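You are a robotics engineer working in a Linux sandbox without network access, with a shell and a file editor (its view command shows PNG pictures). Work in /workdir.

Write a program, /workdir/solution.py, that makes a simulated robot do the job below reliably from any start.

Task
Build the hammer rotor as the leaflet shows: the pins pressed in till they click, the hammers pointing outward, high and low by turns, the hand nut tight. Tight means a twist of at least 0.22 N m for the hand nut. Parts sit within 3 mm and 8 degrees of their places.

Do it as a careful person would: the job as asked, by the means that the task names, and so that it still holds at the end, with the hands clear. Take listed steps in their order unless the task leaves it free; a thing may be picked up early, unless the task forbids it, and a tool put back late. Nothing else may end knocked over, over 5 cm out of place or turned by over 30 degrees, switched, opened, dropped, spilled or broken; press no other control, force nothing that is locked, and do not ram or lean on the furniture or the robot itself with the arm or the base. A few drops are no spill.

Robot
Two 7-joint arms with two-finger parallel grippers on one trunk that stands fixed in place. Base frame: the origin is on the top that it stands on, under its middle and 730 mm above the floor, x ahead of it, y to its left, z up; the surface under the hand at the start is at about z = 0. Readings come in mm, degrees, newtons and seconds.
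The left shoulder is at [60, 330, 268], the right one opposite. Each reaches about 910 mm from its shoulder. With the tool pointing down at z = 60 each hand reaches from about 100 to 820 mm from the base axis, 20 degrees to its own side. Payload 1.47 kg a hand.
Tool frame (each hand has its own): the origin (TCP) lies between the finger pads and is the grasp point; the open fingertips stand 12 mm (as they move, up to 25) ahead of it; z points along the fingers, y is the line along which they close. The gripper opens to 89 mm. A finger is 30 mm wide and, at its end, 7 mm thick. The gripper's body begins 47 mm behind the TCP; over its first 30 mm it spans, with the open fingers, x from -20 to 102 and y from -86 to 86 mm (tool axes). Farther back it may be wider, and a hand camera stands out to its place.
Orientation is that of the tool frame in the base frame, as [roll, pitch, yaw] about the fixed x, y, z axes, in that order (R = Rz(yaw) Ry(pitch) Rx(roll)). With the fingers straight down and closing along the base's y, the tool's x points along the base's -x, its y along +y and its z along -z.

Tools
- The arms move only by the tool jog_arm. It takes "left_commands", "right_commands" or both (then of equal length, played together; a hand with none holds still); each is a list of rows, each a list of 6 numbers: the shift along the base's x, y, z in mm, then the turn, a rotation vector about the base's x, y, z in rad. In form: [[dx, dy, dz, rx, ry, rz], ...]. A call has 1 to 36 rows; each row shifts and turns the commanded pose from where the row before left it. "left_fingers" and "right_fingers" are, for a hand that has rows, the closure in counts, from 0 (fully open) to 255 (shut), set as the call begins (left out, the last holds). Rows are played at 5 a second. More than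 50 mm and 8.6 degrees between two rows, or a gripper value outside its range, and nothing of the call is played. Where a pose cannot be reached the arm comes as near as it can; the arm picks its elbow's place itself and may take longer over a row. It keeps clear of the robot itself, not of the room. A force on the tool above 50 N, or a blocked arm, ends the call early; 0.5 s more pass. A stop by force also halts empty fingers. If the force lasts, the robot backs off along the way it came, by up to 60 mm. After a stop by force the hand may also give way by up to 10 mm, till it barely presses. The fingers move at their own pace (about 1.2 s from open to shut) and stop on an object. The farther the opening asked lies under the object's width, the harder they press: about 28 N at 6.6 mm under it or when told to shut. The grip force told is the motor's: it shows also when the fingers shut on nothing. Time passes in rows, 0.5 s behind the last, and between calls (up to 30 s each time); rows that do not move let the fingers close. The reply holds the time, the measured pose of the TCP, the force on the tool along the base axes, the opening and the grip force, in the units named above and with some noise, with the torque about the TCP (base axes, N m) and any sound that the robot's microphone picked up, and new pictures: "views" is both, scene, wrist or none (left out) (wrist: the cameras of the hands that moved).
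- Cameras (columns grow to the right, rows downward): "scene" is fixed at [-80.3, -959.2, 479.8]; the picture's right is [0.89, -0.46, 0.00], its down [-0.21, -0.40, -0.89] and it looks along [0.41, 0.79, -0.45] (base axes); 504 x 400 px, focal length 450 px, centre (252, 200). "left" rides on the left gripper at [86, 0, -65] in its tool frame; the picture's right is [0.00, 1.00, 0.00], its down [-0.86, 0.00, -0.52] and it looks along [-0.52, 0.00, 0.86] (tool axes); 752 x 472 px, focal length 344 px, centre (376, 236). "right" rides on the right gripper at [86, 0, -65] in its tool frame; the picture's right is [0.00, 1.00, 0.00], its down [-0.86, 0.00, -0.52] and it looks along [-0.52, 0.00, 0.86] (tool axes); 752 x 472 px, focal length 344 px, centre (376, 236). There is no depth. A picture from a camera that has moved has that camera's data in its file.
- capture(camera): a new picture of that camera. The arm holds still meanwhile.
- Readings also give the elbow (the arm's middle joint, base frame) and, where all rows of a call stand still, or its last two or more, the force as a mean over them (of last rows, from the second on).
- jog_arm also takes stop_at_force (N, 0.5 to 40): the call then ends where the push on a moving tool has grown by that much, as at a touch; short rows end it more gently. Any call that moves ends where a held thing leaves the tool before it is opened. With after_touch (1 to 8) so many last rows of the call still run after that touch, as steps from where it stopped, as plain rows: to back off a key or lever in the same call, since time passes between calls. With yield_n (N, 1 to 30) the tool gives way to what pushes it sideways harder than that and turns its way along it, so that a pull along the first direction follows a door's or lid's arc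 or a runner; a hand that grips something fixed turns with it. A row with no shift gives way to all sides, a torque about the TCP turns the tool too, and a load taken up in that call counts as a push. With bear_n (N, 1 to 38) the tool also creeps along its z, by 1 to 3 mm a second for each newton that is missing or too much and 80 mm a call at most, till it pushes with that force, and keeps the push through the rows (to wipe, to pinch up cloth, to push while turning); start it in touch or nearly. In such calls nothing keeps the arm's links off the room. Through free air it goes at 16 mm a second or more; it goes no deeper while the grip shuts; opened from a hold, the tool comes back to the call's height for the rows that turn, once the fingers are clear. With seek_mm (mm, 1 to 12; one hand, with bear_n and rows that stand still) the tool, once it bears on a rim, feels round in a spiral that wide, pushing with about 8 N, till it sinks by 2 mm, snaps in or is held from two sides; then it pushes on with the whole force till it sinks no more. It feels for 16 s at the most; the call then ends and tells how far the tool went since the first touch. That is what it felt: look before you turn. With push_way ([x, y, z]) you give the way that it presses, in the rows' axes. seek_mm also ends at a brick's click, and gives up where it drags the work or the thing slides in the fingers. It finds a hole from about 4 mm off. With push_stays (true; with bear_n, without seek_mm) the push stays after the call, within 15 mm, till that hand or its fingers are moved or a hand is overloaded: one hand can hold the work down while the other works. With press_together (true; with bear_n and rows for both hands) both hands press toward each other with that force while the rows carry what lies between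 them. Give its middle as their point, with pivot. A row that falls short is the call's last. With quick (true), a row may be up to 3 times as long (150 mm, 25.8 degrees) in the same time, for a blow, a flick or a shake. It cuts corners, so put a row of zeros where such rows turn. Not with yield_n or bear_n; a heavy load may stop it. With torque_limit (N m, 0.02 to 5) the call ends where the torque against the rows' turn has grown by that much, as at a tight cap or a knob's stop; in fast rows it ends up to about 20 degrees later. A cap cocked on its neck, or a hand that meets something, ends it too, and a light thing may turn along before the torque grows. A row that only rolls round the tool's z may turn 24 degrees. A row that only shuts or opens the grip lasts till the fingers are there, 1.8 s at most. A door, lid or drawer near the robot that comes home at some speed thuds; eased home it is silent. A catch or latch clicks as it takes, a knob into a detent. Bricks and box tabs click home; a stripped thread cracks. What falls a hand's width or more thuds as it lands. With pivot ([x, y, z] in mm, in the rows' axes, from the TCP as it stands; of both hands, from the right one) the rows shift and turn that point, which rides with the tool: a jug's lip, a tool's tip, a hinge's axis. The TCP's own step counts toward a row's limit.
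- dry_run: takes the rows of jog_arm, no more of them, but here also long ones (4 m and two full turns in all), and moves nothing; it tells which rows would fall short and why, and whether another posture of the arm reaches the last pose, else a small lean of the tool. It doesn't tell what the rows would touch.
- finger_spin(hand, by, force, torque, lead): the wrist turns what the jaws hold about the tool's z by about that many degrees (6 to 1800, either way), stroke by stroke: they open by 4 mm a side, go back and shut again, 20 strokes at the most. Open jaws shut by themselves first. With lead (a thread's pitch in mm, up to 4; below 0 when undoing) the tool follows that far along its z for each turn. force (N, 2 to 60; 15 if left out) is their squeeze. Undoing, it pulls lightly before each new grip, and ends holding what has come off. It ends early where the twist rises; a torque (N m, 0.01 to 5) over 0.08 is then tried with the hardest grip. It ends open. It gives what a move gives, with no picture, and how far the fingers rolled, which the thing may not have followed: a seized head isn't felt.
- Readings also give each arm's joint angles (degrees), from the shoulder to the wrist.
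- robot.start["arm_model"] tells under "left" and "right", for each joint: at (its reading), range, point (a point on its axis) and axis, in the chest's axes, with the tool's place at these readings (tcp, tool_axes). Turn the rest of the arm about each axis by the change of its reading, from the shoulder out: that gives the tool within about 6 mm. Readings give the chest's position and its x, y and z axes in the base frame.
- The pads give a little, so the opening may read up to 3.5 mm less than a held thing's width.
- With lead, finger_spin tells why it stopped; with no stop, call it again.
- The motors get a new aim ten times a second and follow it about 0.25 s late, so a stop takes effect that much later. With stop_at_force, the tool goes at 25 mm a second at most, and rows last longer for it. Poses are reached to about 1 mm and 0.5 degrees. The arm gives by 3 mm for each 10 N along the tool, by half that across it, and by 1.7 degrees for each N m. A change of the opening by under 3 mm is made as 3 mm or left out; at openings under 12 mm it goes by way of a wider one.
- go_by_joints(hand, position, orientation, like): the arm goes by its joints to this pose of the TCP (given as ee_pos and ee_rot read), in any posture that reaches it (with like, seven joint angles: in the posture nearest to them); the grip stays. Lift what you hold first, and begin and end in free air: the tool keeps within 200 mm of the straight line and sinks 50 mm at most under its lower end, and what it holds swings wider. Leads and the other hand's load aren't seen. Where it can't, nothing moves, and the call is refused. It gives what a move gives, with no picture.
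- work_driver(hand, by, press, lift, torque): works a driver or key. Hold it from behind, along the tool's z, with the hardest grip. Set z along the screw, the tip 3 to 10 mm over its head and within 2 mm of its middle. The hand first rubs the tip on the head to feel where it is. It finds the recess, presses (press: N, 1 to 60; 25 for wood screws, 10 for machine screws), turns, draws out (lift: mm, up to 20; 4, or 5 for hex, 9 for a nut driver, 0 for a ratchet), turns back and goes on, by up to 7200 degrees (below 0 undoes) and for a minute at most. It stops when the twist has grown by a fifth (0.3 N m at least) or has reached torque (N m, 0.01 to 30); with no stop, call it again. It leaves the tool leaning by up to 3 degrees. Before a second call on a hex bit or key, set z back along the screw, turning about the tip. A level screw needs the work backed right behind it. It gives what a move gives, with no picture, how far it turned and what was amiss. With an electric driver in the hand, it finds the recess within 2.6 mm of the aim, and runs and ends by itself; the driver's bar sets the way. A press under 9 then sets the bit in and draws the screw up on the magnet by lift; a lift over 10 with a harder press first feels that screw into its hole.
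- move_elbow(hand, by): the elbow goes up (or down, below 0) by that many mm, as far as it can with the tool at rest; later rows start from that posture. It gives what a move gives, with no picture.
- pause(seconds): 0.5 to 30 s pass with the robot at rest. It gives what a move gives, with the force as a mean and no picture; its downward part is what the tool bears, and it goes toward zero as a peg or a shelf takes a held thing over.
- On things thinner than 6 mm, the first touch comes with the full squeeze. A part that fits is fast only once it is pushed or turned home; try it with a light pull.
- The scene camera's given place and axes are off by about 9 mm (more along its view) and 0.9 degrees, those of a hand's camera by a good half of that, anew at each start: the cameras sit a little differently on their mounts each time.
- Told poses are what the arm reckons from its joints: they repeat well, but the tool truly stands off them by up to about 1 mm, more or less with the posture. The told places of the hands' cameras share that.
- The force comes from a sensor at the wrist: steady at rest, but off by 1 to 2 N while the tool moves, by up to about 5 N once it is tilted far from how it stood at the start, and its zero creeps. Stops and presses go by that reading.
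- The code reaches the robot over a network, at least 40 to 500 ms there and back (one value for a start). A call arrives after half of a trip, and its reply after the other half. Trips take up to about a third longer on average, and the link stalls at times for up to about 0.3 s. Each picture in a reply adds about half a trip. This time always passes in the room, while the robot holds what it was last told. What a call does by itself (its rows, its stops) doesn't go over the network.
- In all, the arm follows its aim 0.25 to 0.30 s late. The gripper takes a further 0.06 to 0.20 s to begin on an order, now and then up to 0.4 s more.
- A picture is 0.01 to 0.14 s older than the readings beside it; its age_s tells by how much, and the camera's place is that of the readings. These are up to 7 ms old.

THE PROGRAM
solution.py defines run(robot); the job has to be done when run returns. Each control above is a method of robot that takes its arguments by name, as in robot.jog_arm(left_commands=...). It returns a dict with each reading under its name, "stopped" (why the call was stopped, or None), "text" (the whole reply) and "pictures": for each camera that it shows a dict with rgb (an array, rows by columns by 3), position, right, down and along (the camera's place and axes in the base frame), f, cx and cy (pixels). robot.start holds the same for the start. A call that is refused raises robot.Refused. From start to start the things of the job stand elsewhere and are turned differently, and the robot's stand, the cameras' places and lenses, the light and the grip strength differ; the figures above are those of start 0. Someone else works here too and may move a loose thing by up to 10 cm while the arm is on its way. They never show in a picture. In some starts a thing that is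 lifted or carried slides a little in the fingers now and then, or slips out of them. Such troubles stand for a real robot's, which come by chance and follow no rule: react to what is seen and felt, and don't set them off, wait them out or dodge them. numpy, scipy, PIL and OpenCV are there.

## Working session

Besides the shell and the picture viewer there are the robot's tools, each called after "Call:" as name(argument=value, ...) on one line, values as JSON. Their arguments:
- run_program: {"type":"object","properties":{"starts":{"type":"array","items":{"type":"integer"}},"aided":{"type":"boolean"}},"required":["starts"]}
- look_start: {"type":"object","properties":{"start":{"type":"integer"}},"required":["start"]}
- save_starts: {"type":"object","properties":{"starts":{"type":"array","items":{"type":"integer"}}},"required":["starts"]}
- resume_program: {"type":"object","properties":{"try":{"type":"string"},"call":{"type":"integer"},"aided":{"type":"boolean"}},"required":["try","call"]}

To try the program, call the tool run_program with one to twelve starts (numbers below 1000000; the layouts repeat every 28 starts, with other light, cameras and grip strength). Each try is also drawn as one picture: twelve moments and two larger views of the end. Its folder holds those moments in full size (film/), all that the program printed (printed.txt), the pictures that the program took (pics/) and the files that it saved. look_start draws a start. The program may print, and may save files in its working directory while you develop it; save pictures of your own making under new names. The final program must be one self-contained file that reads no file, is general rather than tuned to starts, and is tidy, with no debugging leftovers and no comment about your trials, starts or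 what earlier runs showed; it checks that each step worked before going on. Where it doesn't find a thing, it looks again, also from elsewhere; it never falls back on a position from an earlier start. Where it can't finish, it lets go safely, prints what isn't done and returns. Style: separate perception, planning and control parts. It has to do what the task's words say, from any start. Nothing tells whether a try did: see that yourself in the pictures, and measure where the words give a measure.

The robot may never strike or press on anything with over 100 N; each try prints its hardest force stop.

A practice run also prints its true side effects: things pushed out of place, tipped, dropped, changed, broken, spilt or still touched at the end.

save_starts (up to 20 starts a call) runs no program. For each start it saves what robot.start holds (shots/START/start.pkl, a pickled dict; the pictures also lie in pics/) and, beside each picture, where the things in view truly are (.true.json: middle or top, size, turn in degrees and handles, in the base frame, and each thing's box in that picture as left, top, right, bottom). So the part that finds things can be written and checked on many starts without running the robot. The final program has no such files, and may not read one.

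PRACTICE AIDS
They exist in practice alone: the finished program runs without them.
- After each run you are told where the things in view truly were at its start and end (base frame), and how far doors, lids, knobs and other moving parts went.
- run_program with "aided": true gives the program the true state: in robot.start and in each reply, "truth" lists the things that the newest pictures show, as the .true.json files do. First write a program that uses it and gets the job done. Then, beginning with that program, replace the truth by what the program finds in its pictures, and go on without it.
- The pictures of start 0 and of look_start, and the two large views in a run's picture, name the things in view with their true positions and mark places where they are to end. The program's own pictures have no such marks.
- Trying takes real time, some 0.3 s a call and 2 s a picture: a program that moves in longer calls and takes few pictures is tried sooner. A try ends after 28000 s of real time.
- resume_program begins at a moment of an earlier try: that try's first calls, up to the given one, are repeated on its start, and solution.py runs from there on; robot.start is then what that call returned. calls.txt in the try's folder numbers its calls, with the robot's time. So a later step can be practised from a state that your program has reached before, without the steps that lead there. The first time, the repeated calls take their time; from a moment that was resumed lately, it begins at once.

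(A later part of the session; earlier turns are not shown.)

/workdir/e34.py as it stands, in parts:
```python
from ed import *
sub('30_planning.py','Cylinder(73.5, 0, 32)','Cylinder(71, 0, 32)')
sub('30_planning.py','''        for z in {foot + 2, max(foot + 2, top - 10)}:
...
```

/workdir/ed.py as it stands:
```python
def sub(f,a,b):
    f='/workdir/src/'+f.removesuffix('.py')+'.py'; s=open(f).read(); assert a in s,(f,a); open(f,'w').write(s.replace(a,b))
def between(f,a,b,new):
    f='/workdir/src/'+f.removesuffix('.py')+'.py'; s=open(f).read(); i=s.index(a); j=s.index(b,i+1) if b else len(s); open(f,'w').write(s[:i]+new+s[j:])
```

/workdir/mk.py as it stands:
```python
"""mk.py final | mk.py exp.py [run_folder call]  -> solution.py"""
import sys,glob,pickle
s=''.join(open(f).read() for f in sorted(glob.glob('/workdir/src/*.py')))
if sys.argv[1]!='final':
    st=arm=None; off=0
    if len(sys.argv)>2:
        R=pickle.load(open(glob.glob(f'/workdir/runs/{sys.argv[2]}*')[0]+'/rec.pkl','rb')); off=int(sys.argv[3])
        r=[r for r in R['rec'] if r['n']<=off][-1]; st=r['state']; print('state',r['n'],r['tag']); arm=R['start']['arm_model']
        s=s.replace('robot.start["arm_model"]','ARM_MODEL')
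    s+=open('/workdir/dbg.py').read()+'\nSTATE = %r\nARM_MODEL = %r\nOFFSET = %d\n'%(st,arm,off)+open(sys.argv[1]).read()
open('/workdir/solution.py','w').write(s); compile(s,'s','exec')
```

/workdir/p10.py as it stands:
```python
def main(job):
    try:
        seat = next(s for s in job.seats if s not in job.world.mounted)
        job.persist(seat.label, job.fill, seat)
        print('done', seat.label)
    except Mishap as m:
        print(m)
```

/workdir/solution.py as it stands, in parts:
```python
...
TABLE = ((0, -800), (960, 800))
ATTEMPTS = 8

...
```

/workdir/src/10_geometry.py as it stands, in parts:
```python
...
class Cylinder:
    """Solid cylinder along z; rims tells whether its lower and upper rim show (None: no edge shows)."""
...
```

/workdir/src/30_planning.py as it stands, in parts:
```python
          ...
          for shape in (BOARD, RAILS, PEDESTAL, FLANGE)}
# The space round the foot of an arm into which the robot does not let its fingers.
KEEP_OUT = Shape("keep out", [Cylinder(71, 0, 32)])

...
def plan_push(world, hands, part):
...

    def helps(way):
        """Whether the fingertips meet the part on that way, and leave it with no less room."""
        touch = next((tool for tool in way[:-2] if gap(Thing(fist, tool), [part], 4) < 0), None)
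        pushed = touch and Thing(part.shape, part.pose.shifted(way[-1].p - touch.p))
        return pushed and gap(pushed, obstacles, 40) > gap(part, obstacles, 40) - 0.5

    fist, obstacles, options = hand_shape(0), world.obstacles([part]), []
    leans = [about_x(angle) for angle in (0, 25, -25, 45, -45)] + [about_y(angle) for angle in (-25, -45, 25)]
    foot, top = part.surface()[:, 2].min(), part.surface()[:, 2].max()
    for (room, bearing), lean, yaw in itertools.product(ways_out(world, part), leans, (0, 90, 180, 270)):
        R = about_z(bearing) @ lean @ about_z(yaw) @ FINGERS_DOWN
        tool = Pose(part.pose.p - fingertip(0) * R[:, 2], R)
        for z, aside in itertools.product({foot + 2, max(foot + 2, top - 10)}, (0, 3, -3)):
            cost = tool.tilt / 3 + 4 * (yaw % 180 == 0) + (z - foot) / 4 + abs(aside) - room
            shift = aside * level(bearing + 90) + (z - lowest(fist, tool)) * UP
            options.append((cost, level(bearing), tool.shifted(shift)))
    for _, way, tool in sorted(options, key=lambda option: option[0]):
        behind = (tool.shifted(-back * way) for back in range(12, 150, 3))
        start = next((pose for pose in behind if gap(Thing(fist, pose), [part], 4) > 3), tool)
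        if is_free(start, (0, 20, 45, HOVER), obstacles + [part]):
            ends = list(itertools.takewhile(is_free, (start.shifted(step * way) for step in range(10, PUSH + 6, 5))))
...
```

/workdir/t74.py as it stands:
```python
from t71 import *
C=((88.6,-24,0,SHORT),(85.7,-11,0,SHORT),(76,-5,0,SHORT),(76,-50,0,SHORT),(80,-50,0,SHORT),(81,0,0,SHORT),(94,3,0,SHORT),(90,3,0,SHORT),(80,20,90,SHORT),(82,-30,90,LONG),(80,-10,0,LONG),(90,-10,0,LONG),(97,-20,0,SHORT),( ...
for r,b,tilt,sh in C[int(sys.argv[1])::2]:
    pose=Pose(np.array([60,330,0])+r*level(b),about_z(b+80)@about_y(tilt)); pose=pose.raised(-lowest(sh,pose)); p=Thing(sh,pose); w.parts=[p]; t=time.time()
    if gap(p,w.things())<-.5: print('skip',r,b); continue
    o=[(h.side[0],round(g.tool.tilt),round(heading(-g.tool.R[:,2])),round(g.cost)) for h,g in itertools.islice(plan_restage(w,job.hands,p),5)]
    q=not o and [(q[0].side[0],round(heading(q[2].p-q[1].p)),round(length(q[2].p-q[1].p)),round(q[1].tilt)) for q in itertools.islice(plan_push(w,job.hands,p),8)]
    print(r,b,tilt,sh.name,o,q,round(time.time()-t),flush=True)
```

```bash
cd /workdir && ./keep.sh 047; cat > e35.py <<'E'
from ed import *
sub('30_planning.py','Cylinder(71, 0, 32)','Cylinder(71, 0, 170)')
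sub('30_planning.py','does not let its fingers.','does not let a hand.')
sub('30_planning.py','(0, 25, -25, 45, -45)]','(0, 25, -25, 35, -35, 45, -45)]')
sub('30_planning.py','{foot + 2, max(foot + 2, top - 10)}','(foot + 2, max(foot + 4.5, top - 10))')
E
PYTHONPATH=. python3 e35.py; sed -i 's/(76,-5,0,SHORT),(76,-50,0,SHORT)/(87,-12,0,SHORT),(85,-12,0,SHORT)/' t74.py;  timeout 550 python3 t74.py 0 & timeout 550 python3 t74.py 1; wait; sed -n '/^def sightings/,/^def fit_by_ring/p' src/25_find.py;  sed -n '/^def usual_poses/,/^def fallen_poses/p' src/25_find.py; sed -n '/def views_of/,/def outline_peaks/p' src/25_find.py
```

```text
85.7 -11 0 short spacer [] [('l', -90, 50, 35), ('l', -90, 55, 45), ('l', -90, 55, 45)] 20
88.6 -24 0 short spacer [] [('l', -90, 55, 45), ('l', -90, 55, 45), ('r', -105, 55, 35), ('l', -105, 55, 35), ('r', -105, 55, 35), ('l', -105, 55, 35), ('r', 75, 40, 25), ('r', 75, 40, 25)] 25
85 -12 0 short spacer [] [('l', -90, 55, 45), ('l', -90, 55, 45), ('r', 75, 30, 45), ('l', 75, 30, 45), ('r', 75, 30, 45), ('l', 75, 30, 45)] 24
87 -12 0 short spacer [] [('l', -90, 55, 45), ('l', -90, 55, 45)] 20
81 0 0 short spacer [] [('l', -90, 55, 45), ('l', -90, 55, 45), ('l', 90, 55, 45), ('l', 90, 55, 45)] 24
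90 3 0 short spacer [] [('l', 90, 55, 35), ('l', -90, 55, 35)] 11
80 -50 0 short spacer [] [('l', 30, 25, 45), ('l', 30, 25, 45), ('l', 30, 55, 45), ('l', 30, 55, 45), ('l', 30, 25, 45), ('l', 30, 25, 45), ('l', 30, 55, 45), ('l', 30, 55, 45)] 33
94 3 0 short spacer [('l', 30, 0, 26), ('l', 35, 0, 28), ('r', 30, 0, 26)] False 4
skip 82 -30
skip 90 -10
92 -60 0 short spacer [('r', 10, -75, 25), ('r', 15, -60, 23), ('r', 10, -60, 22), ('r', 10, -45, 25), ('r', 20, -60, 26)] False 16
80 20 90 short spacer [] [('l', -60, 30, 45), ('l', -60, 30, 45), ('l', -60, 40, 45), ('l', -60, 40, 45), ('l', -60, 25, 45), ('l', -60, 25, 45), ('l', -60, 35, 45), ('l', -60, 35, 45)] 14
skip 80 -10
97 -20 0 short spacer [('r', 15, -15, 22), ('l', 35, -15, 23), ('r', 20, -15, 24), ('r', 35, -15, 23), ('l', 30, -15, 25)] False 5
def sightings(survey, shape, groups, things, doubts):
    """Yields (merit, part) for the best fits in each group of poses; a place that proved wrong before counts less."""
    for poses in groups:
        if is_free(survey, poses[0].p, things):
            views = survey.views_of(poses[0].p, things)
            shifts = grid(10 if len(poses) > 1 and shape is not PIN else 2.6, 1.25)
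            tried = sorted((slide(views, shape, pose, shifts) for pose in poses), key=lambda result: -result[0])
            for fit in (settle(views, shape, pose, things) for score, pose in tried[:3] if score > 0.17):
                if fit.quality > SEEN and fit.points > 50:
                    doubt = 0.1 * sum(length(fit.pose.p - place) < 10 for place in doubts)
                    yield fit.quality * fit.points / (fit.points + 20) - doubt, Thing(shape, fit.pose)


def find_parts(survey, things, wanted, known=(), doubts=()):
    """The wanted number of loose parts of each shape; the search widens until all are seen clearly."""
    def lacks(parts, shape):
        return sum(part.shape is shape for part in parts) < wanted[shape]

    def choose(least):
        parts = []
        for merit, part in sorted(seen, key=lambda sighting: -sighting[0]):
            if merit > least and lacks(parts, part.shape) and not overlaps(part, things + parts):
                parts.append(part)
        return parts

    def last_poses(survey, shape, things):
        return [[part.pose] for part in known if part.shape is shape]

    seen, clear = [], []
    for search, shape in itertools.product((last_poses, usual_poses, fallen_poses, propped_poses), wanted):
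        if lacks(clear, shape):
            seen += sightings(survey, shape, search(survey, shape, things + clear), things + clear, doubts)
            clear = choose(CLEARLY_SEEN)
    return choose(-math.inf)


def fit_by_ring(views, pose, blockers):
def usual_poses(survey, shape, things):
    """Yields groups of poses; each group holds the ways in which a part may have been laid out at one place."""
    if shape is PIN:
        for rack in (thing for thing in things if thing.shape is SOCKETS):
            yield from ([rack.pose @ upright(x, y, BOARD_TOP - PIN.bottom)] for x, y in SOCKET_PLACES)
    elif shape in COLOURS:
        boards = [thing for thing in things if thing.shape is BOARD]
        lying = [about_z(yaw) @ about_y(90) for yaw in range(0, 360 if shape is NUT else 180, 15)]
        turns = tipped((0, 180) if shape is NUT else (0,)) + lying
        for spot in survey.spots(COLOURS[shape], shape.solids[0].radius):
            ring = 20 * circle(1, 24)[0]
            downhill = -support_heights(spot.p + ring, boards) @ ring
            yield laid(shape, spot, turns, boards) + [
                Pose(spot.p + z * UP, about_z(heading(downhill)) @ about_y(tilt))
                for tilt, z in LEANING_ON_BOARD[shape] if length(downhill) > 1]
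    else:
        rest = upright(0, 0, (BOARD_TOP if shape is DISC else RAIL_TOP) - shape.bottom)
        yield from ([pose] for pose in survey.outline_peaks(shape, rest, YAWS[shape], PART_COUNTS[shape] + 3))


def fallen_poses(survey, shape, things):
    def views_of(self, point, blockers=(), most=5):
        """The nearest views in which the point is in plain sight."""
        seeing = []
        for view, free in zip(self.views, self.free):
            pixel, eye = view.project(point), view.camera.p
            if (view.inside(pixel, 12) and free[int(pixel[1]), int(pixel[0])]
                    and not any(thing.hides([point], eye)[0] for thing in blockers if thing.shape is LEAFLET)):
                seeing.append(view)
        return sorted(seeing, key=lambda view: length(view.camera.p - point))[:most]


def find_hub(views):
    """Rough pose of the bare hub from single views, so that the cameras need not be calibrated; or None."""
    sightings = []
    for view in views:
        middle = view.on_level(view.centre, 0)[:2]
        for spot in Survey([view], middle - 400, middle + 400).outline_peaks(FLANGE, upright(0, 0, 0), [0], 2):
            pose = best_slide([view], HUB, [spot @ upright(0, 0, 0, yaw) for yaw in range(0, 90, 3)], grid(3, 1))
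            hub = hub_in_view(view, pose, 10)
            spindle = judge([view], SPINDLE, hub.pose)
            if hub.points > 200 and hub.quality > 0.45 and spindle.points > 50 and spindle.quality > 0.3:
                sightings.append((hub.quality * spindle.quality, hub.pose))
    if not sightings:
        return None
    _, best = max(sightings, key=lambda sighting: sighting[0] * sum(
        merit for merit, pose in sightings if length(pose.p - sighting[1].p) < 30))
    return upright(*best.p[:2], 0, best.yaw)


def find_boards(survey):
    """The two grey boards with their sockets, rails and pedestal."""
    unseen = 0.4 * np.isnan(survey.colours[..., 0])
    grey, table = (survey.colours[..., 1] < -0.18) + unseen, is_table(survey.colours) + unseen
    x, y = BOARD.solids[0].high[:2]
    regions = [(grey, -x, x, -y, y)] * 2 + [(table, x, x + 16, -y, y), (table, -x - 16, -x, -y, y),
                                            (table, -x, x, y, y + 16), (table, -x, x, -y - 16, -y)]
    things = []
    for score, pose in survey.best_rectangle(regions, range(0, 180, 3), 2, 200):
        if score < 0.08:
            continue
        views = survey.views_of(pose.p, most=6)
        pose = refine(views, BOARD, pose, FLAT, reaches=(7, 4, 2.5, 1.5)).pose
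        shape, pose = max(itertools.product((SOCKETS, RAILS), (pose, pose @ upright(0, 0, 0, 180))),
                          key=lambda choice: judge(views, *choice).quality)
        things += [Thing(BOARD, pose), Thing(shape, pose)] + [Thing(PEDESTAL, pose)] * (shape is RAILS)
    return things


def find_leaflet(survey, boards):
    """The leaflet's stand: a straight foot with table before it and at both ends, and a sheet rising from it."""
    colours, table = survey.colour_maps
    paper = (colours[..., 1] < -0.08).astype(np.uint8)
    for board in boards:
        corners = (board.surface()[:, 1::-1] - survey.low[::-1]) / 2
        cv2.fillConvexPoly(paper, cv2.convexHull(corners.astype(np.int32)), 0)
    w = LEAFLET_WIDTH / 2
    regions = [(paper, 4, 40, -w, -w / 3), (paper, 4, 40, -w / 3, w / 3), (paper, 4, 40, w / 3, w),
               (table, -20, 4, -w, w), (1 - paper, -20, 4, -w, w),
               (table, 4, 40, w, w + 28), (table, 4, 40, -w - 28, -w)]
    faces = [best_slide(survey.views, SHEET, [Pose(foot.p, foot.R @ about_z(yaw) @ about_y(-LEAFLET_SLOPE))
                                              for yaw in range(-3, 4)], grid(24, 2))
             for score, foot in survey.best_rectangle(regions, range(0, 360, 3), 5, 60) if score > 0.05]
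    fits = [refine(survey.views, SHEET, face, FLAT, reaches=(5, 3, 2)) for face in faces]
    return [Thing(LEAFLET, fit.pose) for fit in sorted(fits, key=lambda fit: (0.1 - fit.quality) * fit.points)[:1]]


def find_fixtures(survey):
    boards = find_boards(survey)
    return boards + find_leaflet(survey, boards)


def members(things):
    """The hub and the parts on it, in the base frame, if the rotor is among the things."""
    return [Thing(member.shape, thing.pose @ member.pose)
            for thing in things if isinstance(thing.shape, Group) for member in thing.shape.members]


def supports(things):
    """Those of the things, and of the rotor's members, that have a level top: each with the height of that top."""
    tops = {BOARD: BOARD_TOP, RAILS: RAIL_TOP, PEDESTAL: RAIL_TOP}
    found = [(thing, tops[thing.shape]) for thing in things if thing.shape in tops]
    tops = {HUB: FLANGE_TOP, HAMMER: HAMMER.top, DISC: DISC.solids[1].z1}
    return found + [(part, round(part.pose.p[2] + tops[part.shape])) for part in members(things) if part.shape in tops]


def support_heights(points, things):
    """For each point, the height of the top that a part would lie on there."""
    flat = np.asarray(points) * [1, 1, 0]
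    heights = [z * (thing.distance(flat + (z - 2) * UP) < 0) for thing, z in supports(things)]
    return np.max([flat[..., 2]] + heights, axis=0)


def lowest(shape, pose):
    return pose.out(shape.surface)[:, 2].min()


def laid(shape, spot, turns, things):
    """The part in each of the turns, on each of the tops near the spot."""
    heights = set(support_heights(spot.p + grid(shape.extent + 6, 5), things))
    poses = [Pose(spot.p * [1, 1, 0], spot.R @ R) for R in turns]
    return [pose.raised(z - lowest(shape, pose)) for pose in poses for z in heights]


def tipped(tilts, step=15):
    """Turns by each of the tilts, to sides that are about a step apart."""
    return [about_z(yaw) @ about_y(tilt) @ about_z(-yaw) for tilt in tilts
            for yaw in np.linspace(0, 360, int(360 * math.sin(math.radians(tilt)) / step) + 1, endpoint=False)]


def usual_poses(survey, shape, things):
    """Yields groups of poses; each group holds the ways in which a part may have been laid out at one place."""
    if shape is PIN:
        for rack in (thing for thing in things if thing.shape is SOCKETS):
            yield from ([rack.pose @ upright(x, y, BOARD_TOP - PIN.bottom)] for x, y in SOCKET_PLACES)
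    elif shape in COLOURS:
        boards = [thing for thing in things if thing.shape is BOARD]
        lying = [about_z(yaw) @ about_y(90) for yaw in range(0, 360 if shape is NUT else 180, 15)]
        turns = tipped((0, 180) if shape is NUT else (0,)) + lying
        for spot in survey.spots(COLOURS[shape], shape.solids[0].radius):
            ring = 20 * circle(1, 24)[0]
            downhill = -support_heights(spot.p + ring, boards) @ ring
            yield laid(shape, spot, turns, boards) + [
                Pose(spot.p + z * UP, about_z(heading(downhill)) @ about_y(tilt))
                for tilt, z in LEANING_ON_BOARD[shape] if length(downhill) > 1]
    else:
        rest = upright(0, 0, (BOARD_TOP if shape is DISC else RAIL_TOP) - shape.bottom)
        yield from ([pose] for pose in survey.outline_peaks(shape, rest, YAWS[shape], PART_COUNTS[shape] + 3))


def fallen_poses(survey, shape, things):
    """Like usual_poses, for a part that has fallen and may lean on anything."""
    def free(spots, most=6):
        return itertools.islice((spot for spot in spots if is_free(survey, spot.p, things)), most)

    searches = []
    if shape is PIN:
        streaks = [spot @ upright(0, aside, 0)
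                   for spot in free(survey.streaks("gleam", 32, 2.5)) for aside in (-4, 0, 4)]
        outlines = survey.outline_peaks(PIN, Pose(12 * UP, about_y(90)), range(0, 180, 5), 60)
        streaks += [Pose(pose.p, pose.R @ about_y(-90)) for pose in free(outlines, 4)]
        searches.append((streaks, [about_y(tilt) for tilt in range(50, 131, 5)]))
        searches += [(free(survey.outline_peaks(PIN, upright(0, 0, z - PIN.bottom), [0], 20)), [np.eye(3)])
                     for z in (0, BOARD_TOP, FLANGE_TOP)]
    if shape is HAMMER:
        angles = itertools.product((-7, 0, 7), range(-27, 28, 9), (-40, -20, 0, 20, 40, 90))
        turns = [about_z(yaw) @ about_y(pitch) @ about_x(roll) for yaw, pitch, roll in angles]
        searches.append((free(survey.streaks("dark", 28, 10)), turns))
    if shape is WASHER:
        searches.append((free(survey.spots("busy", 9), 12), tipped(range(0, 91, 18), 18)))
    if shape in COLOURS:
        turns = tipped(range(0, 181 if shape is NUT else 91, 18), 18)
        searches.append((free(survey.spots(COLOURS[shape], shape.solids[0].radius), 10), turns))
    if shape in YAWS:
        turns = tipped((0, 7, 14, 21), 7) if shape is DISC else tipped((0, 12) if shape is HAMMER else (0, 15, 30))
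        for z in {0, 4, 12} | {z for _, z in supports(things)}:
            peaks = survey.outline_peaks(shape, upright(0, 0, z - shape.bottom), YAWS[shape], 4 + PART_COUNTS[shape])
            searches.append((free(peaks, 2), turns))
    return (laid(shape, spot, turns, things) for spots, turns in searches for spot in spots)


def propped_poses(survey, shape, things):
    """Like usual_poses, for a part that leans on the rotor or lies on its flange."""
    for hub in (part.pose.p for part in members(things) if part.shape is HUB and shape in ON_ROTOR):
        views, tried = survey.views_of(hub + 40 * UP, things, most=4), []
        for (radius, floor, across, tilts), bearing in itertools.product(ON_ROTOR[shape], range(0, 360, 8)):
            spot = upright(*(hub + radius * level(bearing)), bearing + across)
            tried += [slide(views, shape, pose.raised(floor), grid(32, 2))
                      for pose in laid(shape, spot, map(about_y, tilts), [])]
        for _, pose in sorted(tried, key=lambda result: -result[0])[:6]:
            pose = refine(views, shape, pose, FREE, reaches=(8, 5, 3) if shape is DISC else (3,)).pose
            yield [pose @ upright(0, 0, 0, yaw) for yaw in YAWS.get(shape, [0])]


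def is_free(survey, point, things):
    """Whether a place is on the table, in sight, and not taken by one of the things."""
    height = support_heights(point, things)
    over = point * [1, 1, 0] + np.outer([height + 3, height + 10], UP)
    return ((height > 0 or survey.table.bears(point)) and len(survey.views_of(over[1], things)) >= 2
            and all(thing.distance(over).min() > 0 for thing in things if thing.shape is not SOCKETS))


def along_pin(views, pose, heights, sideways=0.0):
    """Lightness, for each view, of the pin's near side at those heights on it and so far off its axis."""
    rows = []
    for view in views:
        toward = unit(pose.into(view.camera.p) * [1, 1, 0])
        points = np.outer(heights, UP) + 4.9 * toward + sideways * np.cross(UP, toward)
        rows.append(sample(view.tones, view.project(pose.out(points))[None])[0, :, 0] / TONE_UNIT)
    return np.array(rows)


def gleam(views, pose):
    """From 0 to 1: how much of a lying pin's back is brighter than both its flanks."""
    left, back, right = (np.array([along_pin(views, pose, range(-26, 27, 4), side) for side in sides])
                         for sides in ((-6.5, -5), (-1.5, 0, 1.5), (5, 6.5)))
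    return np.clip((back.max(0) - np.maximum(left.min(0), right.min(0))) / 0.2, 0, 1).mean()


def allow_for_shine(views, shape, fit):
    """A pin mirrors what is round it, so that its outline is faint; when it lies, its gleam tells more."""
    if shape is not PIN:
        return fit
    return replace(fit, quality=fit.quality * (0.6 + gleam(views, fit.pose) if fit.pose.tilt > 30 else 1.3))


def ring_shade(views, pose):
    """How much darker a pin at that pose is where its snap ring sits than on both sides of it."""
    line = along_pin(views, pose, SNAP_RING - 0.5 + np.arange(-3, 3.1, 0.75))
    return (np.minimum(line[:, :3].max(1), line[:, -3:].max(1)) - line[:, 3:-3].min(1)).mean()


def ring_shift(views, pose, first, last):
    """How far along itself, between first and last, a pin lies from that pose; None if its ring does not show.

    The ring is the first dark band from the head on; what shows beyond the foot, such as a hole, may be darker.
    """
    shifts = np.arange(first, last, 0.5)
    shades = np.array([ring_shade(views, pose @ upright(0, 0, shift)) for shift in shifts])
    dark = shifts[shades > max(0.12, 0.4 * shades.max())]
    return shifts[np.argmax(shades * (shifts > dark.max() - 3))] if len(dark) else None


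def ring_down(views, pose, blockers):
    """The pose of a pin, turned end for end if need be, at which the snap ring shows at its foot."""
    shifts = np.outer(np.arange(-7, 7.1, 0.5), pose.R[:, 2]) * (pose.tilt > 30)
    ends = (slide(views, PIN, Pose(pose.p, pose.R @ about_x(flip)), shifts, blockers)[1] for flip in (0, 180))
    return max(ends, key=lambda end: ring_shade(views, end) + judge(views, PIN, end, blockers).quality)


def squared(pose):
    """The nearest pose at which a part's axis is upright or level."""
    axis = pose.R[:, 2]
    square = np.sign(axis[2]) * UP if pose.tilt < 45 else unit(axis * [1, 1, 0])
    return Pose(pose.p, turn(swing(axis, square)) @ pose.R)


def settle(views, shape, pose, blockers):
    """Fits a part freely, then sets it on the top that bears it; squarely, unless something props it up."""
    pose = refine(views, shape, pose, FREE, blockers, (3, 2, 1.5)).pose
    props = [thing for thing in blockers if thing.surface()[:, 2].max() > lowest(shape, pose) + 4.5]
    is_propped = bool(gap(Thing(shape, pose), props) < 4)
    heights, fits = set(support_heights(pose.out(shape.surface), blockers)), []
    if shape is PIN and FLANGE_TOP in heights and 10 < pose.tilt < 80:
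        heights.add(FLANGE_TOP - HOLE_DIP)
    for R, bonus in [(squared(pose).R, 0.05)] + [(pose.R, 0.0)] * is_propped:
        foot = lowest(shape, Pose(pose.p, R))
        rise = min((z - foot for z in heights), key=abs)
        fit = refine(views, shape, Pose(pose.p + rise * (rise > -4) * UP, R), FLAT, blockers, (2, 1.5))
        fits.append((fit.quality + bonus, fit))
    fit = max(fits, key=lambda rated: rated[0])[1]
    in_socket = any(thing.shape is SOCKETS and thing.distance(fit.pose.p - 25 * UP) < 0 for thing in blockers)
    if shape is PIN and not in_socket:
        fit = judge(views, PIN, ring_down(views, fit.pose, blockers), blockers)
    return allow_for_shine(views, shape, fit)


def overlaps(thing, others):
    """Whether the thing would stick deep in one of the others, or is one of them seen again."""
    def sticks_in(other):
        return (other.distance(thing.surface()).min() < -3.0 or thing.distance(other.pose.p) < 1
                or other.distance(thing.pose.p) < -0.5 * thing.distance(thing.pose.p))

    twins = [other for other in others + members(others) if other.shape is thing.shape]
    return (any(thing.distance(twin.pose.p) < 6 for twin in twins)
            or any(sticks_in(other) for other in others if not (thing.shape is PIN and other.shape is SOCKETS)))


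def sightings(survey, shape, groups, things, doubts):
    """Yields (merit, part) for the best fits in each group of poses; a place that proved wrong before counts less."""
    for poses in groups:
        if is_free(survey, poses[0].p, things):
            views = survey.views_of(poses[0].p, things)
            shifts = grid(10 if len(poses) > 1 and shape is not PIN else 2.6, 1.25)
            tried = sorted((slide(views, shape, pose, shifts) for pose in poses), key=lambda result: -result[0])
            for fit in (settle(views, shape, pose, things) for score, pose in tried[:3] if score > 0.17):
                if fit.quality > SEEN and fit.points > 50:
                    doubt = 0.1 * sum(length(fit.pose.p - place) < 10 for place in doubts)
                    yield fit.quality * fit.points / (fit.points + 20) - doubt, Thing(shape, fit.pose)


def find_parts(survey, things, wanted, known=(), doubts=()):
    """The wanted number of loose parts of each shape; the search widens until all are seen clearly."""
    def lacks(parts, shape):
        return sum(part.shape is shape for part in parts) < wanted[shape]

    def choose(least):
        parts = []
        for merit, part in sorted(seen, key=lambda sighting: -sighting[0]):
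            if merit > least and lacks(parts, part.shape) and not overlaps(part, things + parts):
                parts.append(part)
        return parts

    def last_poses(survey, shape, things):
        return [[part.pose] for part in known if part.shape is shape]

    seen, clear = [], []
    for search, shape in itertools.product((last_poses, usual_poses, fallen_poses, propped_poses), wanted):
        if lacks(clear, shape):
            seen += sightings(survey, shape, search(survey, shape, things + clear), things + clear, doubts)
            clear = choose(CLEARLY_SEEN)
    return choose(-math.inf)


def fit_by_ring(views, pose, blockers):
    """Fit of a pin that lies near that pose: its sides may merge with its shadow, but its snap ring stands out."""
    shifts = grid(9, 0.7)
    shades = np.array([max(ring_shade(views, pose.shifted(shift)), 0) for shift in shifts])
    on_ring = (shades >= 0.5 * shades.max()) & (np.linalg.norm(shifts - shifts[shades.argmax()], axis=1) < 10)
    pose = pose.shifted(shifts[on_ring].mean(0))
    pose = pose @ upright(0, 0, ring_shift(views, pose, -4, 4) or 0)
    turns = (turned(pose, pose.out(SNAP_RING * UP), angle) for angle in np.arange(-6, 6.1, 0.5))
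    fit = max((allow_for_shine(views, PIN, judge(views, PIN, pose, blockers)) for pose in turns),
              key=lambda fit: fit.quality)
    return replace(fit, quality=fit.quality + min(ring_shade(views, fit.pose) - 0.15, 0.2))


def track(views, thing, blockers=(), radius=12):
    """Fit of a thing that is looked for on its support, within radius of where it was."""
    shifted = best_slide(views, thing.shape, [thing.pose], grid(radius, 1), blockers)
    stayed, moved = (allow_for_shine(views, thing.shape, refine(views, thing.shape, pose, FLAT, blockers, (5, 3, 1.5)))
                     for pose in (thing.pose, shifted))
    fit = moved if moved.quality > stayed.quality + 0.06 else stayed
    if thing.shape is PIN and fit.pose.tilt > 80:
        fit = replace(fit, pose=fit.pose @ upright(0, 0, ring_shift(views, fit.pose, -8, 8) or 0))
        return max(fit, fit_by_ring(views, thing.pose, blockers), key=lambda fit: fit.quality)
    return fit


def find_rotor(survey, rotor):
    """Fit of the partly built rotor, wherever the survey shows it; its spindle tells it from the loose disc."""
    def merit(fit):
        views = survey.views_of(fit.pose.p + 40 * UP, most=3)
        spindle = judge(views, SPINDLE, fit.pose, [Thing(rotor.shape, fit.pose)])
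        change = length(fit.pose.p - rotor.pose.p) / 2000 + abs(wrap(fit.pose.yaw - rotor.pose.yaw)) / 1500
        return (fit.quality + 0.5 * spindle.quality) * (fit.points > 200) - change

    plate = next((member for member in rotor.shape.members if member.shape is DISC), Thing(FLANGE, upright(0, 0, 0)))
    fits = [track(survey.views_of(rotor.pose.p + 40 * UP, most=3), rotor)]
    for spot in survey.outline_peaks(plate.shape, plate.pose, [0], 3):
        views = survey.views_of(spot.p, most=3)
        pose = best_slide(views, rotor.shape, [upright(*spot.p[:2], 0, yaw) for yaw in range(0, 180, 3)], grid(3, 1))
        fits += [refine(views, rotor.shape, pose @ upright(0, 0, 0, quarter), FLAT) for quarter in (0, 90, 180, 270)]
    return max(fits, key=merit)


def find_load(view, load, blockers):
    """Fit, in the tool frame, of the held part. A pin's snap ring tells whether it has moved in the fingers."""
    pose = view.tool @ load.pose
    if load.shape is PIN and (shift := ring_shift([view], pose, -27, 14)) is not None:
        if -3.5 < shift < 2:
            return Fit(load.pose, CLEARLY_SEEN)
        if view.tool.tilt < 15 or abs(shift) < 8:
            load = Thing(PIN, view.tool.inverse() @ moved_pin(view, pose, shift))
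    return fit_load(view, load, blockers)


def moved_pin(view, pose, shift):
    """Pose of a held pin whose ring seems shifted along it: its head tells how far it slid; the rest is a tilt."""
    axis, eye = pose.R[:, 2], view.camera.p
    shifts = np.array([along * axis + aside * view.tool.R[:, 1] for aside in np.arange(-1.2, 1.3, 0.3)
                       for along in np.arange(min(shift, 0) - 1.5, max(shift, 0) + 1.5, 0.3)])
    slid = pose @ upright(0, 0, pose.into(best_slide([view], PIN_CAP, [pose], shifts).p)[2])
    head, ring, sight = slid.out(PIN.top * UP), slid.out(SNAP_RING * UP), pose.out((SNAP_RING + shift) * UP) - eye
    R = turn(swing(axis, unit(head - eye - sight * ((ring - eye) @ axis) / (sight @ axis))))
    return Pose(head + R @ (slid.p - head), R @ slid.R)


def fit_load(view, load, blockers):
    """Like find_load, by the outline alone; the farther it seems to have slid, the plainer that has to be."""
    start, y = view.tool @ load.pose, view.tool.R[:, 1]
    x, pads = unit(np.cross(y, UP)), view.tool.out([0, 0, fingertip(view.opening) - 6])

    def slip(fit):
        across = (fit.pose.p - start.p) @ np.cross(y, unit(start.p - view.camera.p))
        return abs(across), math.degrees(length(swing(fit.pose.R[:, 2], start.R[:, 2])))

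    def merit(fit):
        return (fit.quality - 0.3) * min(fit.points / max(stayed.points, 1), 1) - 0.008 * sum(slip(fit))

    basis = freedom((0.3, 0.5, 2), (1, 3, 1), np.column_stack([x, y, UP]))
    stayed, fits = refine([view], load.shape, start, basis, blockers), []
    for angle in range(-32, 33, 8):
        R = turn(math.radians(angle) * y)
        pivoted = Pose(pads + R @ (start.p - pads), R @ start.R)
        _, pose = slide([view], load.shape, pivoted, grid(10, 0.7, x / 12, UP), blockers)
        fits.append(refine([view], load.shape, pose, basis, blockers))
    moved = max(fits, key=merit)
    fit = moved if merit(moved) > merit(stayed) + 0.06 else stayed
    shift, angle = slip(fit)
    return replace(fit, pose=view.tool.inverse() @ fit.pose if shift > 1.3 or angle > 4.5 else load.pose)


def pin_lean(view, rotor, load):
    """How far the head of the pin under a held spacer or hammer stands aside; the pins have play in their holes."""
    if load.shape in (SHORT, LONG, HAMMER):
        pin = min((part.pose for part in members([rotor]) if part.shape is PIN),
                  key=lambda pose: length(pose.p - load.pose.p))
        _, head = slide([view], PIN_HEAD, pin, grid(3.6, 0.4), [load])
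        fit = refine([view], PIN_HEAD, head, FLAT, [load], (1.5,))
        if fit.quality > SEEN and fit.points > 30:
            return fit.pose.p - pin.p
    return np.zeros(3)


def find_seated(views, part, rotor):
    """Fit, in the hub's frame, of a part on its seat; a hammer may have swung and sagged on its pin."""
    pose, others = rotor.pose @ part.pose, [rotor]
    if part.shape is HAMMER:
        tried = [(slide(views, HAMMER, swung(pose, angle, sag), grid(1, 1), others), abs(angle))
                 for angle in range(-110, 111, 2) for sag in (0, 4, 8)]
        (_, pose), _ = max(tried, key=lambda trial: trial[0][0] - min(trial[1], 30) / 400)
    elif part.shape is NUT:
        pose = best_slide(views, NUT, [pose.raised(dz) for dz in np.arange(0, 12, 0.5)], grid(1, 1), others)
    fit = refine(views, part.shape, pose, freedom((1, 1, 2), (3, 3, 4), pose.R), others, (5, 3, 1.5))
    return replace(fit, pose=rotor.pose.inverse() @ fit.pose)
```

```bash
cd /workdir && ./lg 047 | awk '/^73[3-9]|^7[4-9][0-9]|^80[0-9]/ || /# fixtures/' | grep "dry_run\|fixtures" | cut -c1-260 | head -12; python3 mk.py p10.py 042_start355 586; sed -i 's/^ATTEMPTS = 8/ATTEMPTS = 3/' solution.py
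```

```text
  # fixtures [(board [315.0 249.0 0.0] 0) (sockets [315.0 249.0 0.0] 0) (board [322.0 -355.0 0.0] 1) (rails [322.0 -355.0 0.0] 1) (pedestal [322.0 -355.0 0.0] 1) (leaflet [534.0 -60.0 0.0] -1)]
  # fixtures [(board [315.0 249.0 0.0] 0) (sockets [315.0 249.0 0.0] 0) (board [322.0 -354.0 0.0] 1) (rails [322.0 -354.0 0.0] 1) (pedestal [322.0 -354.0 0.0] 1) (leaflet [533.0 -59.0 0.0] -1)]
733 dry_run {right 29} right hand would fall short: row 28 29 (row 28: the arm would meet the robots body; short by 20.0 mm and 0.0 degrees; no clear posture reaches the last pose from here; it does with the tool turned by [0.0 15.0 0.0] degrees about the base
734 dry_run {right 29} right hand would fall short: row 28 29 (row 28: the arm would meet the robots body; short by 19.0 mm and 0.0 degrees; no clear posture reaches the last pose from here; it does with the tool turned by [0.0 15.0 0.0] degrees about the base
  # fixtures [(board [315.0 249.0 0.0] 0) (sockets [315.0 249.0 0.0] 0) (board [322.0 -354.0 0.0] 1) (rails [322.0 -354.0 0.0] 1) (pedestal [322.0 -354.0 0.0] 1) (leaflet [533.0 -59.0 0.0] -1)]
  # fixtures [(board [315.0 249.0 0.0] 0) (sockets [315.0 249.0 0.0] 0) (board [322.0 -355.0 0.0] 1) (rails [322.0 -355.0 0.0] 1) (pedestal [322.0 -355.0 0.0] 1) (leaflet [534.0 -60.0 0.0] -1)]
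  # fixtures [(board [315.0 249.0 0.0] 0) (sockets [315.0 249.0 0.0] 0) (board [322.0 -354.0 0.0] 1) (rails [322.0 -354.0 0.0] 1) (pedestal [322.0 -354.0 0.0] 1) (leaflet [533.0 -59.0 0.0] -1)]
  # fixtures [(board [315.0 249.0 0.0] 0) (sockets [315.0 249.0 0.0] 0) (board [322.0 -355.0 0.0] 1) (rails [322.0 -355.0 0.0] 1) (pedestal [322.0 -355.0 0.0] 1) (leaflet [534.0 -59.0 0.0] -1)]
  # fixtures [(board [315.0 249.0 0.0] 0) (sockets [315.0 249.0 0.0] 0) (board [322.0 -354.0 0.0] 1) (rails [322.0 -354.0 0.0] 1) (pedestal [322.0 -354.0 0.0] 1) (leaflet [533.0 -59.0 0.0] -1)]
state 586 
```

Call:
resume_program(try="042_start355", call=586, aided=true)

```text
start 355: the program ran to its end; ended at 1494 s after 110 calls; force stops 0; side effects: none; picture: runs/048_start355/film.png
truly, at the start (base frame, mm): rotor hub middle [410.0, -100.0, 53.0], turned -107.0 degrees; mill hammer middle [230.0, -272.0, 19.0], turned 1.0 degrees; long spacer middle [460.0, 104.0, 10.0], turned 2.0 degrees; long spacer middle [489.0, 216.0, 10.0], turned -85.0 degrees; mill hammer middle [232.0, -328.0, 19.0], turned -2.0 degrees; mill hammer middle [233.0, -384.0, 19.0], turned 0.0 degrees; long spacer middle [451.0, 397.0, 10.0], turned 2.0 degrees; long spacer middle [438.0, 288.0, 23.0], turned 168.0 degrees; mill hammer middle [234.0, -440.0, 19.0], turned 3.0 degrees; rotor disc middle [407.0, -265.0, 20.0], turned 35.0 degrees; rotor washer middle [344.0, -423.0, 17.0], turned -89.0 degrees; hammer pin middle [400.0, 334.0, 43.0], turned -90.0 degrees; hammer pin middle [400.0, 278.0, 43.0], turned -90.0 degrees; hammer pin middle [400.0, 222.0, 43.0], turned -90.0 degrees; hammer pin middle [400.0, 166.0, 43.0], turned -90.0 degrees; hand nut middle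 [426.0, -449.0, 16.0], turned -116.0 degrees
truly, at the end (base frame, mm): rotor hub middle [410.0, -100.0, 53.0], turned -107.0 degrees; short spacer middle [370.0, -88.0, 23.0], turned -20.0 degrees; mill hammer middle [353.0, -83.0, 31.0], turned 162.0 degrees; long spacer middle [369.0, -89.0, 54.0], turned -11.0 degrees; mill hammer middle [467.0, -119.0, 31.0], turned -18.0 degrees; short spacer middle [450.0, -113.0, 23.0], turned 36.0 degrees; short spacer middle [423.0, -60.0, 63.0], turned 70.0 degrees; mill hammer middle [429.0, -43.0, 51.0], turned 71.0 degrees; long spacer middle [451.0, -113.0, 54.0], turned 68.0 degrees; mill hammer middle [392.0, -157.0, 51.0], turned -107.0 degrees; short spacer middle [397.0, -140.0, 63.0], turned -33.0 degrees; rotor disc middle [407.0, -265.0, 20.0], turned 35.0 degrees; rotor washer middle [344.0, -423.0, 17.0], turned -89.0 degrees; hammer pin middle [450.0, -113.0, 41.0], turned -143.0 degrees; hammer pin middle [397.0, -140.0, 41.0], turned -168.0 degrees; hammer pin middle [423.0, -60.0, 41.0], turned -23.0 degrees
upper spacer 3: a short spacer had to be pushed into the open
done upper spacer 3
```

```bash
cd /workdir && cp solution_042.txt solution.py; ./lg | grep "dry_run\|# push\|# no plan\|# plan\|# parts\|STOP\|stop_at" | head -30 | cut -c1-250
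```

```text
  # no plan upper spacer 3
589 t1270 {left 18 stop_at_force: 5} [159.3 343.0 27.2] [-135.3 0.0 89.8] F [-1.4 -1.1 1.7] T [0.06 -0.31 -0.1] w 0.0 22.7 ez561  | 
590 t1275 {left 23 stop_at_force: 5} [159.2 287.6 26.6] [-135.3 0.0 89.8] F [-1.1 -1.3 1.1] T [0.08 -0.22 -0.12] w 0.0 22.3 ez561  | 
  # push short spacer [144. 313.   5.] True
592 t1280 {left 14 stop_at_force: 15} [208.9 288.1 143.7] [-135.3 0.0 89.8] F [-0.7 -1.3 0.9] T [0.08 -0.16 -0.13] w 0.0 22.1 ez565  | 
  # parts hand  426,-450,16 q0.79; rotor 407,-266,20 q0.73; short 144,262,5 q0.74; washe 344,-424,17 q0.81;
664 dry_run {right 17} right hand would fall short: row 9 10 11 12 13 14 15 16 17 (row 9: the arm would meet the other arm; short by 31.0 mm and 4.0 degrees; no clear posture reaches the last pose from here; it does with the tool turned by [0.0 15.0 
665 dry_run {right 20} right hand would fall short: row 12 13 14 15 16 17 18 19 20 (row 12: the arm would meet the other arm; short by 40.0 mm and 5.0 degrees; no clear posture reaches the last pose from here; it does with the tool turned by [0.0 15.
668 dry_run {right 29} right hand would fall short: row 21 22 23 24 25 26 27 28 29 (row 21: the arm would meet the other arm; short by 27.0 mm and 0.0 degrees; no clear posture reaches the last pose from here; it does with the tool turned by [0.0 15.
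669 dry_run {right 29} right hand would fall short: row 27 29 (row 27: the arm would meet the robots body; short by 9.0 mm and 0.0 degrees; no clear posture reaches the last pose from here; it does with the tool turned by [-14.0 4.0 4.0] degrees abou
  # plan upper spacer 3 left [144. 262.   5.] T0 RESTAGE lean29 [12.39  0.   22.65] cost17.8
673 t1444 {left 18 stop_at_force: 6} [144.7 262.0 30.2] [-179.9 30.0 -44.9] F [-1.1 -0.4 1.5] T [-0.05 -0.21 -0.04] w 28.0 0.0 ez562  | 
678 t1455 {left 14 stop_at_force: 4} [238.9 50.8 31.0] [179.9 24.7 -60.1] F [-0.9 0.5 1.0] T [-0.15 -0.17 0.0] w 19.6 28.0 ez539 STOP | stopped in row 14 (left hand): asked force
  # plan upper spacer 3 right [240.  50.   5.] T0 direct lean0 [ 0.    0.   22.18] cost0.0
686 t1474 {right 18 stop_at_force: 6} [241.3 52.1 27.7] [-179.8 0.0 64.5] F [-0.3 0.0 -0.5] T [0.03 -0.03 -0.03] w 36.1 0.0 ez488  | 
692 t1487 {right 9 stop_at_force: 6} [397.1 -140.9 109.9] [179.8 0.1 -92.8] F [-0.2 -0.1 -0.7] T [0.04 -0.02 -0.03] w 19.9 28.2 ez434  | 
693 t1490 {right 10 stop_at_force: 5} [397.1 -141.0 85.3] [179.8 0.1 -92.8] F [0.1 -0.1 -0.4] T [0.07 0.03 -0.02] w 19.9 27.8 ez431  | 
```

```bash
cd /workdir && cp -r src src_bak12 && python3 mk.py final && python3 lint.py; wc -l solution.py; cp solution.py solution_049.txt
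```

```text
undefined set()
unused []
long [] blank3 0 lines 2666
2666 solution.py
```

```bash
cd /workdir; df -h /workdir | tail -1; free -m
```

```text
/dev/vda        252G   16G   66G  19% /
               total        used        free      shared  buff/cache   available
Mem:            3984         435        3376          13         462        3549
Swap:              0           0           0
```

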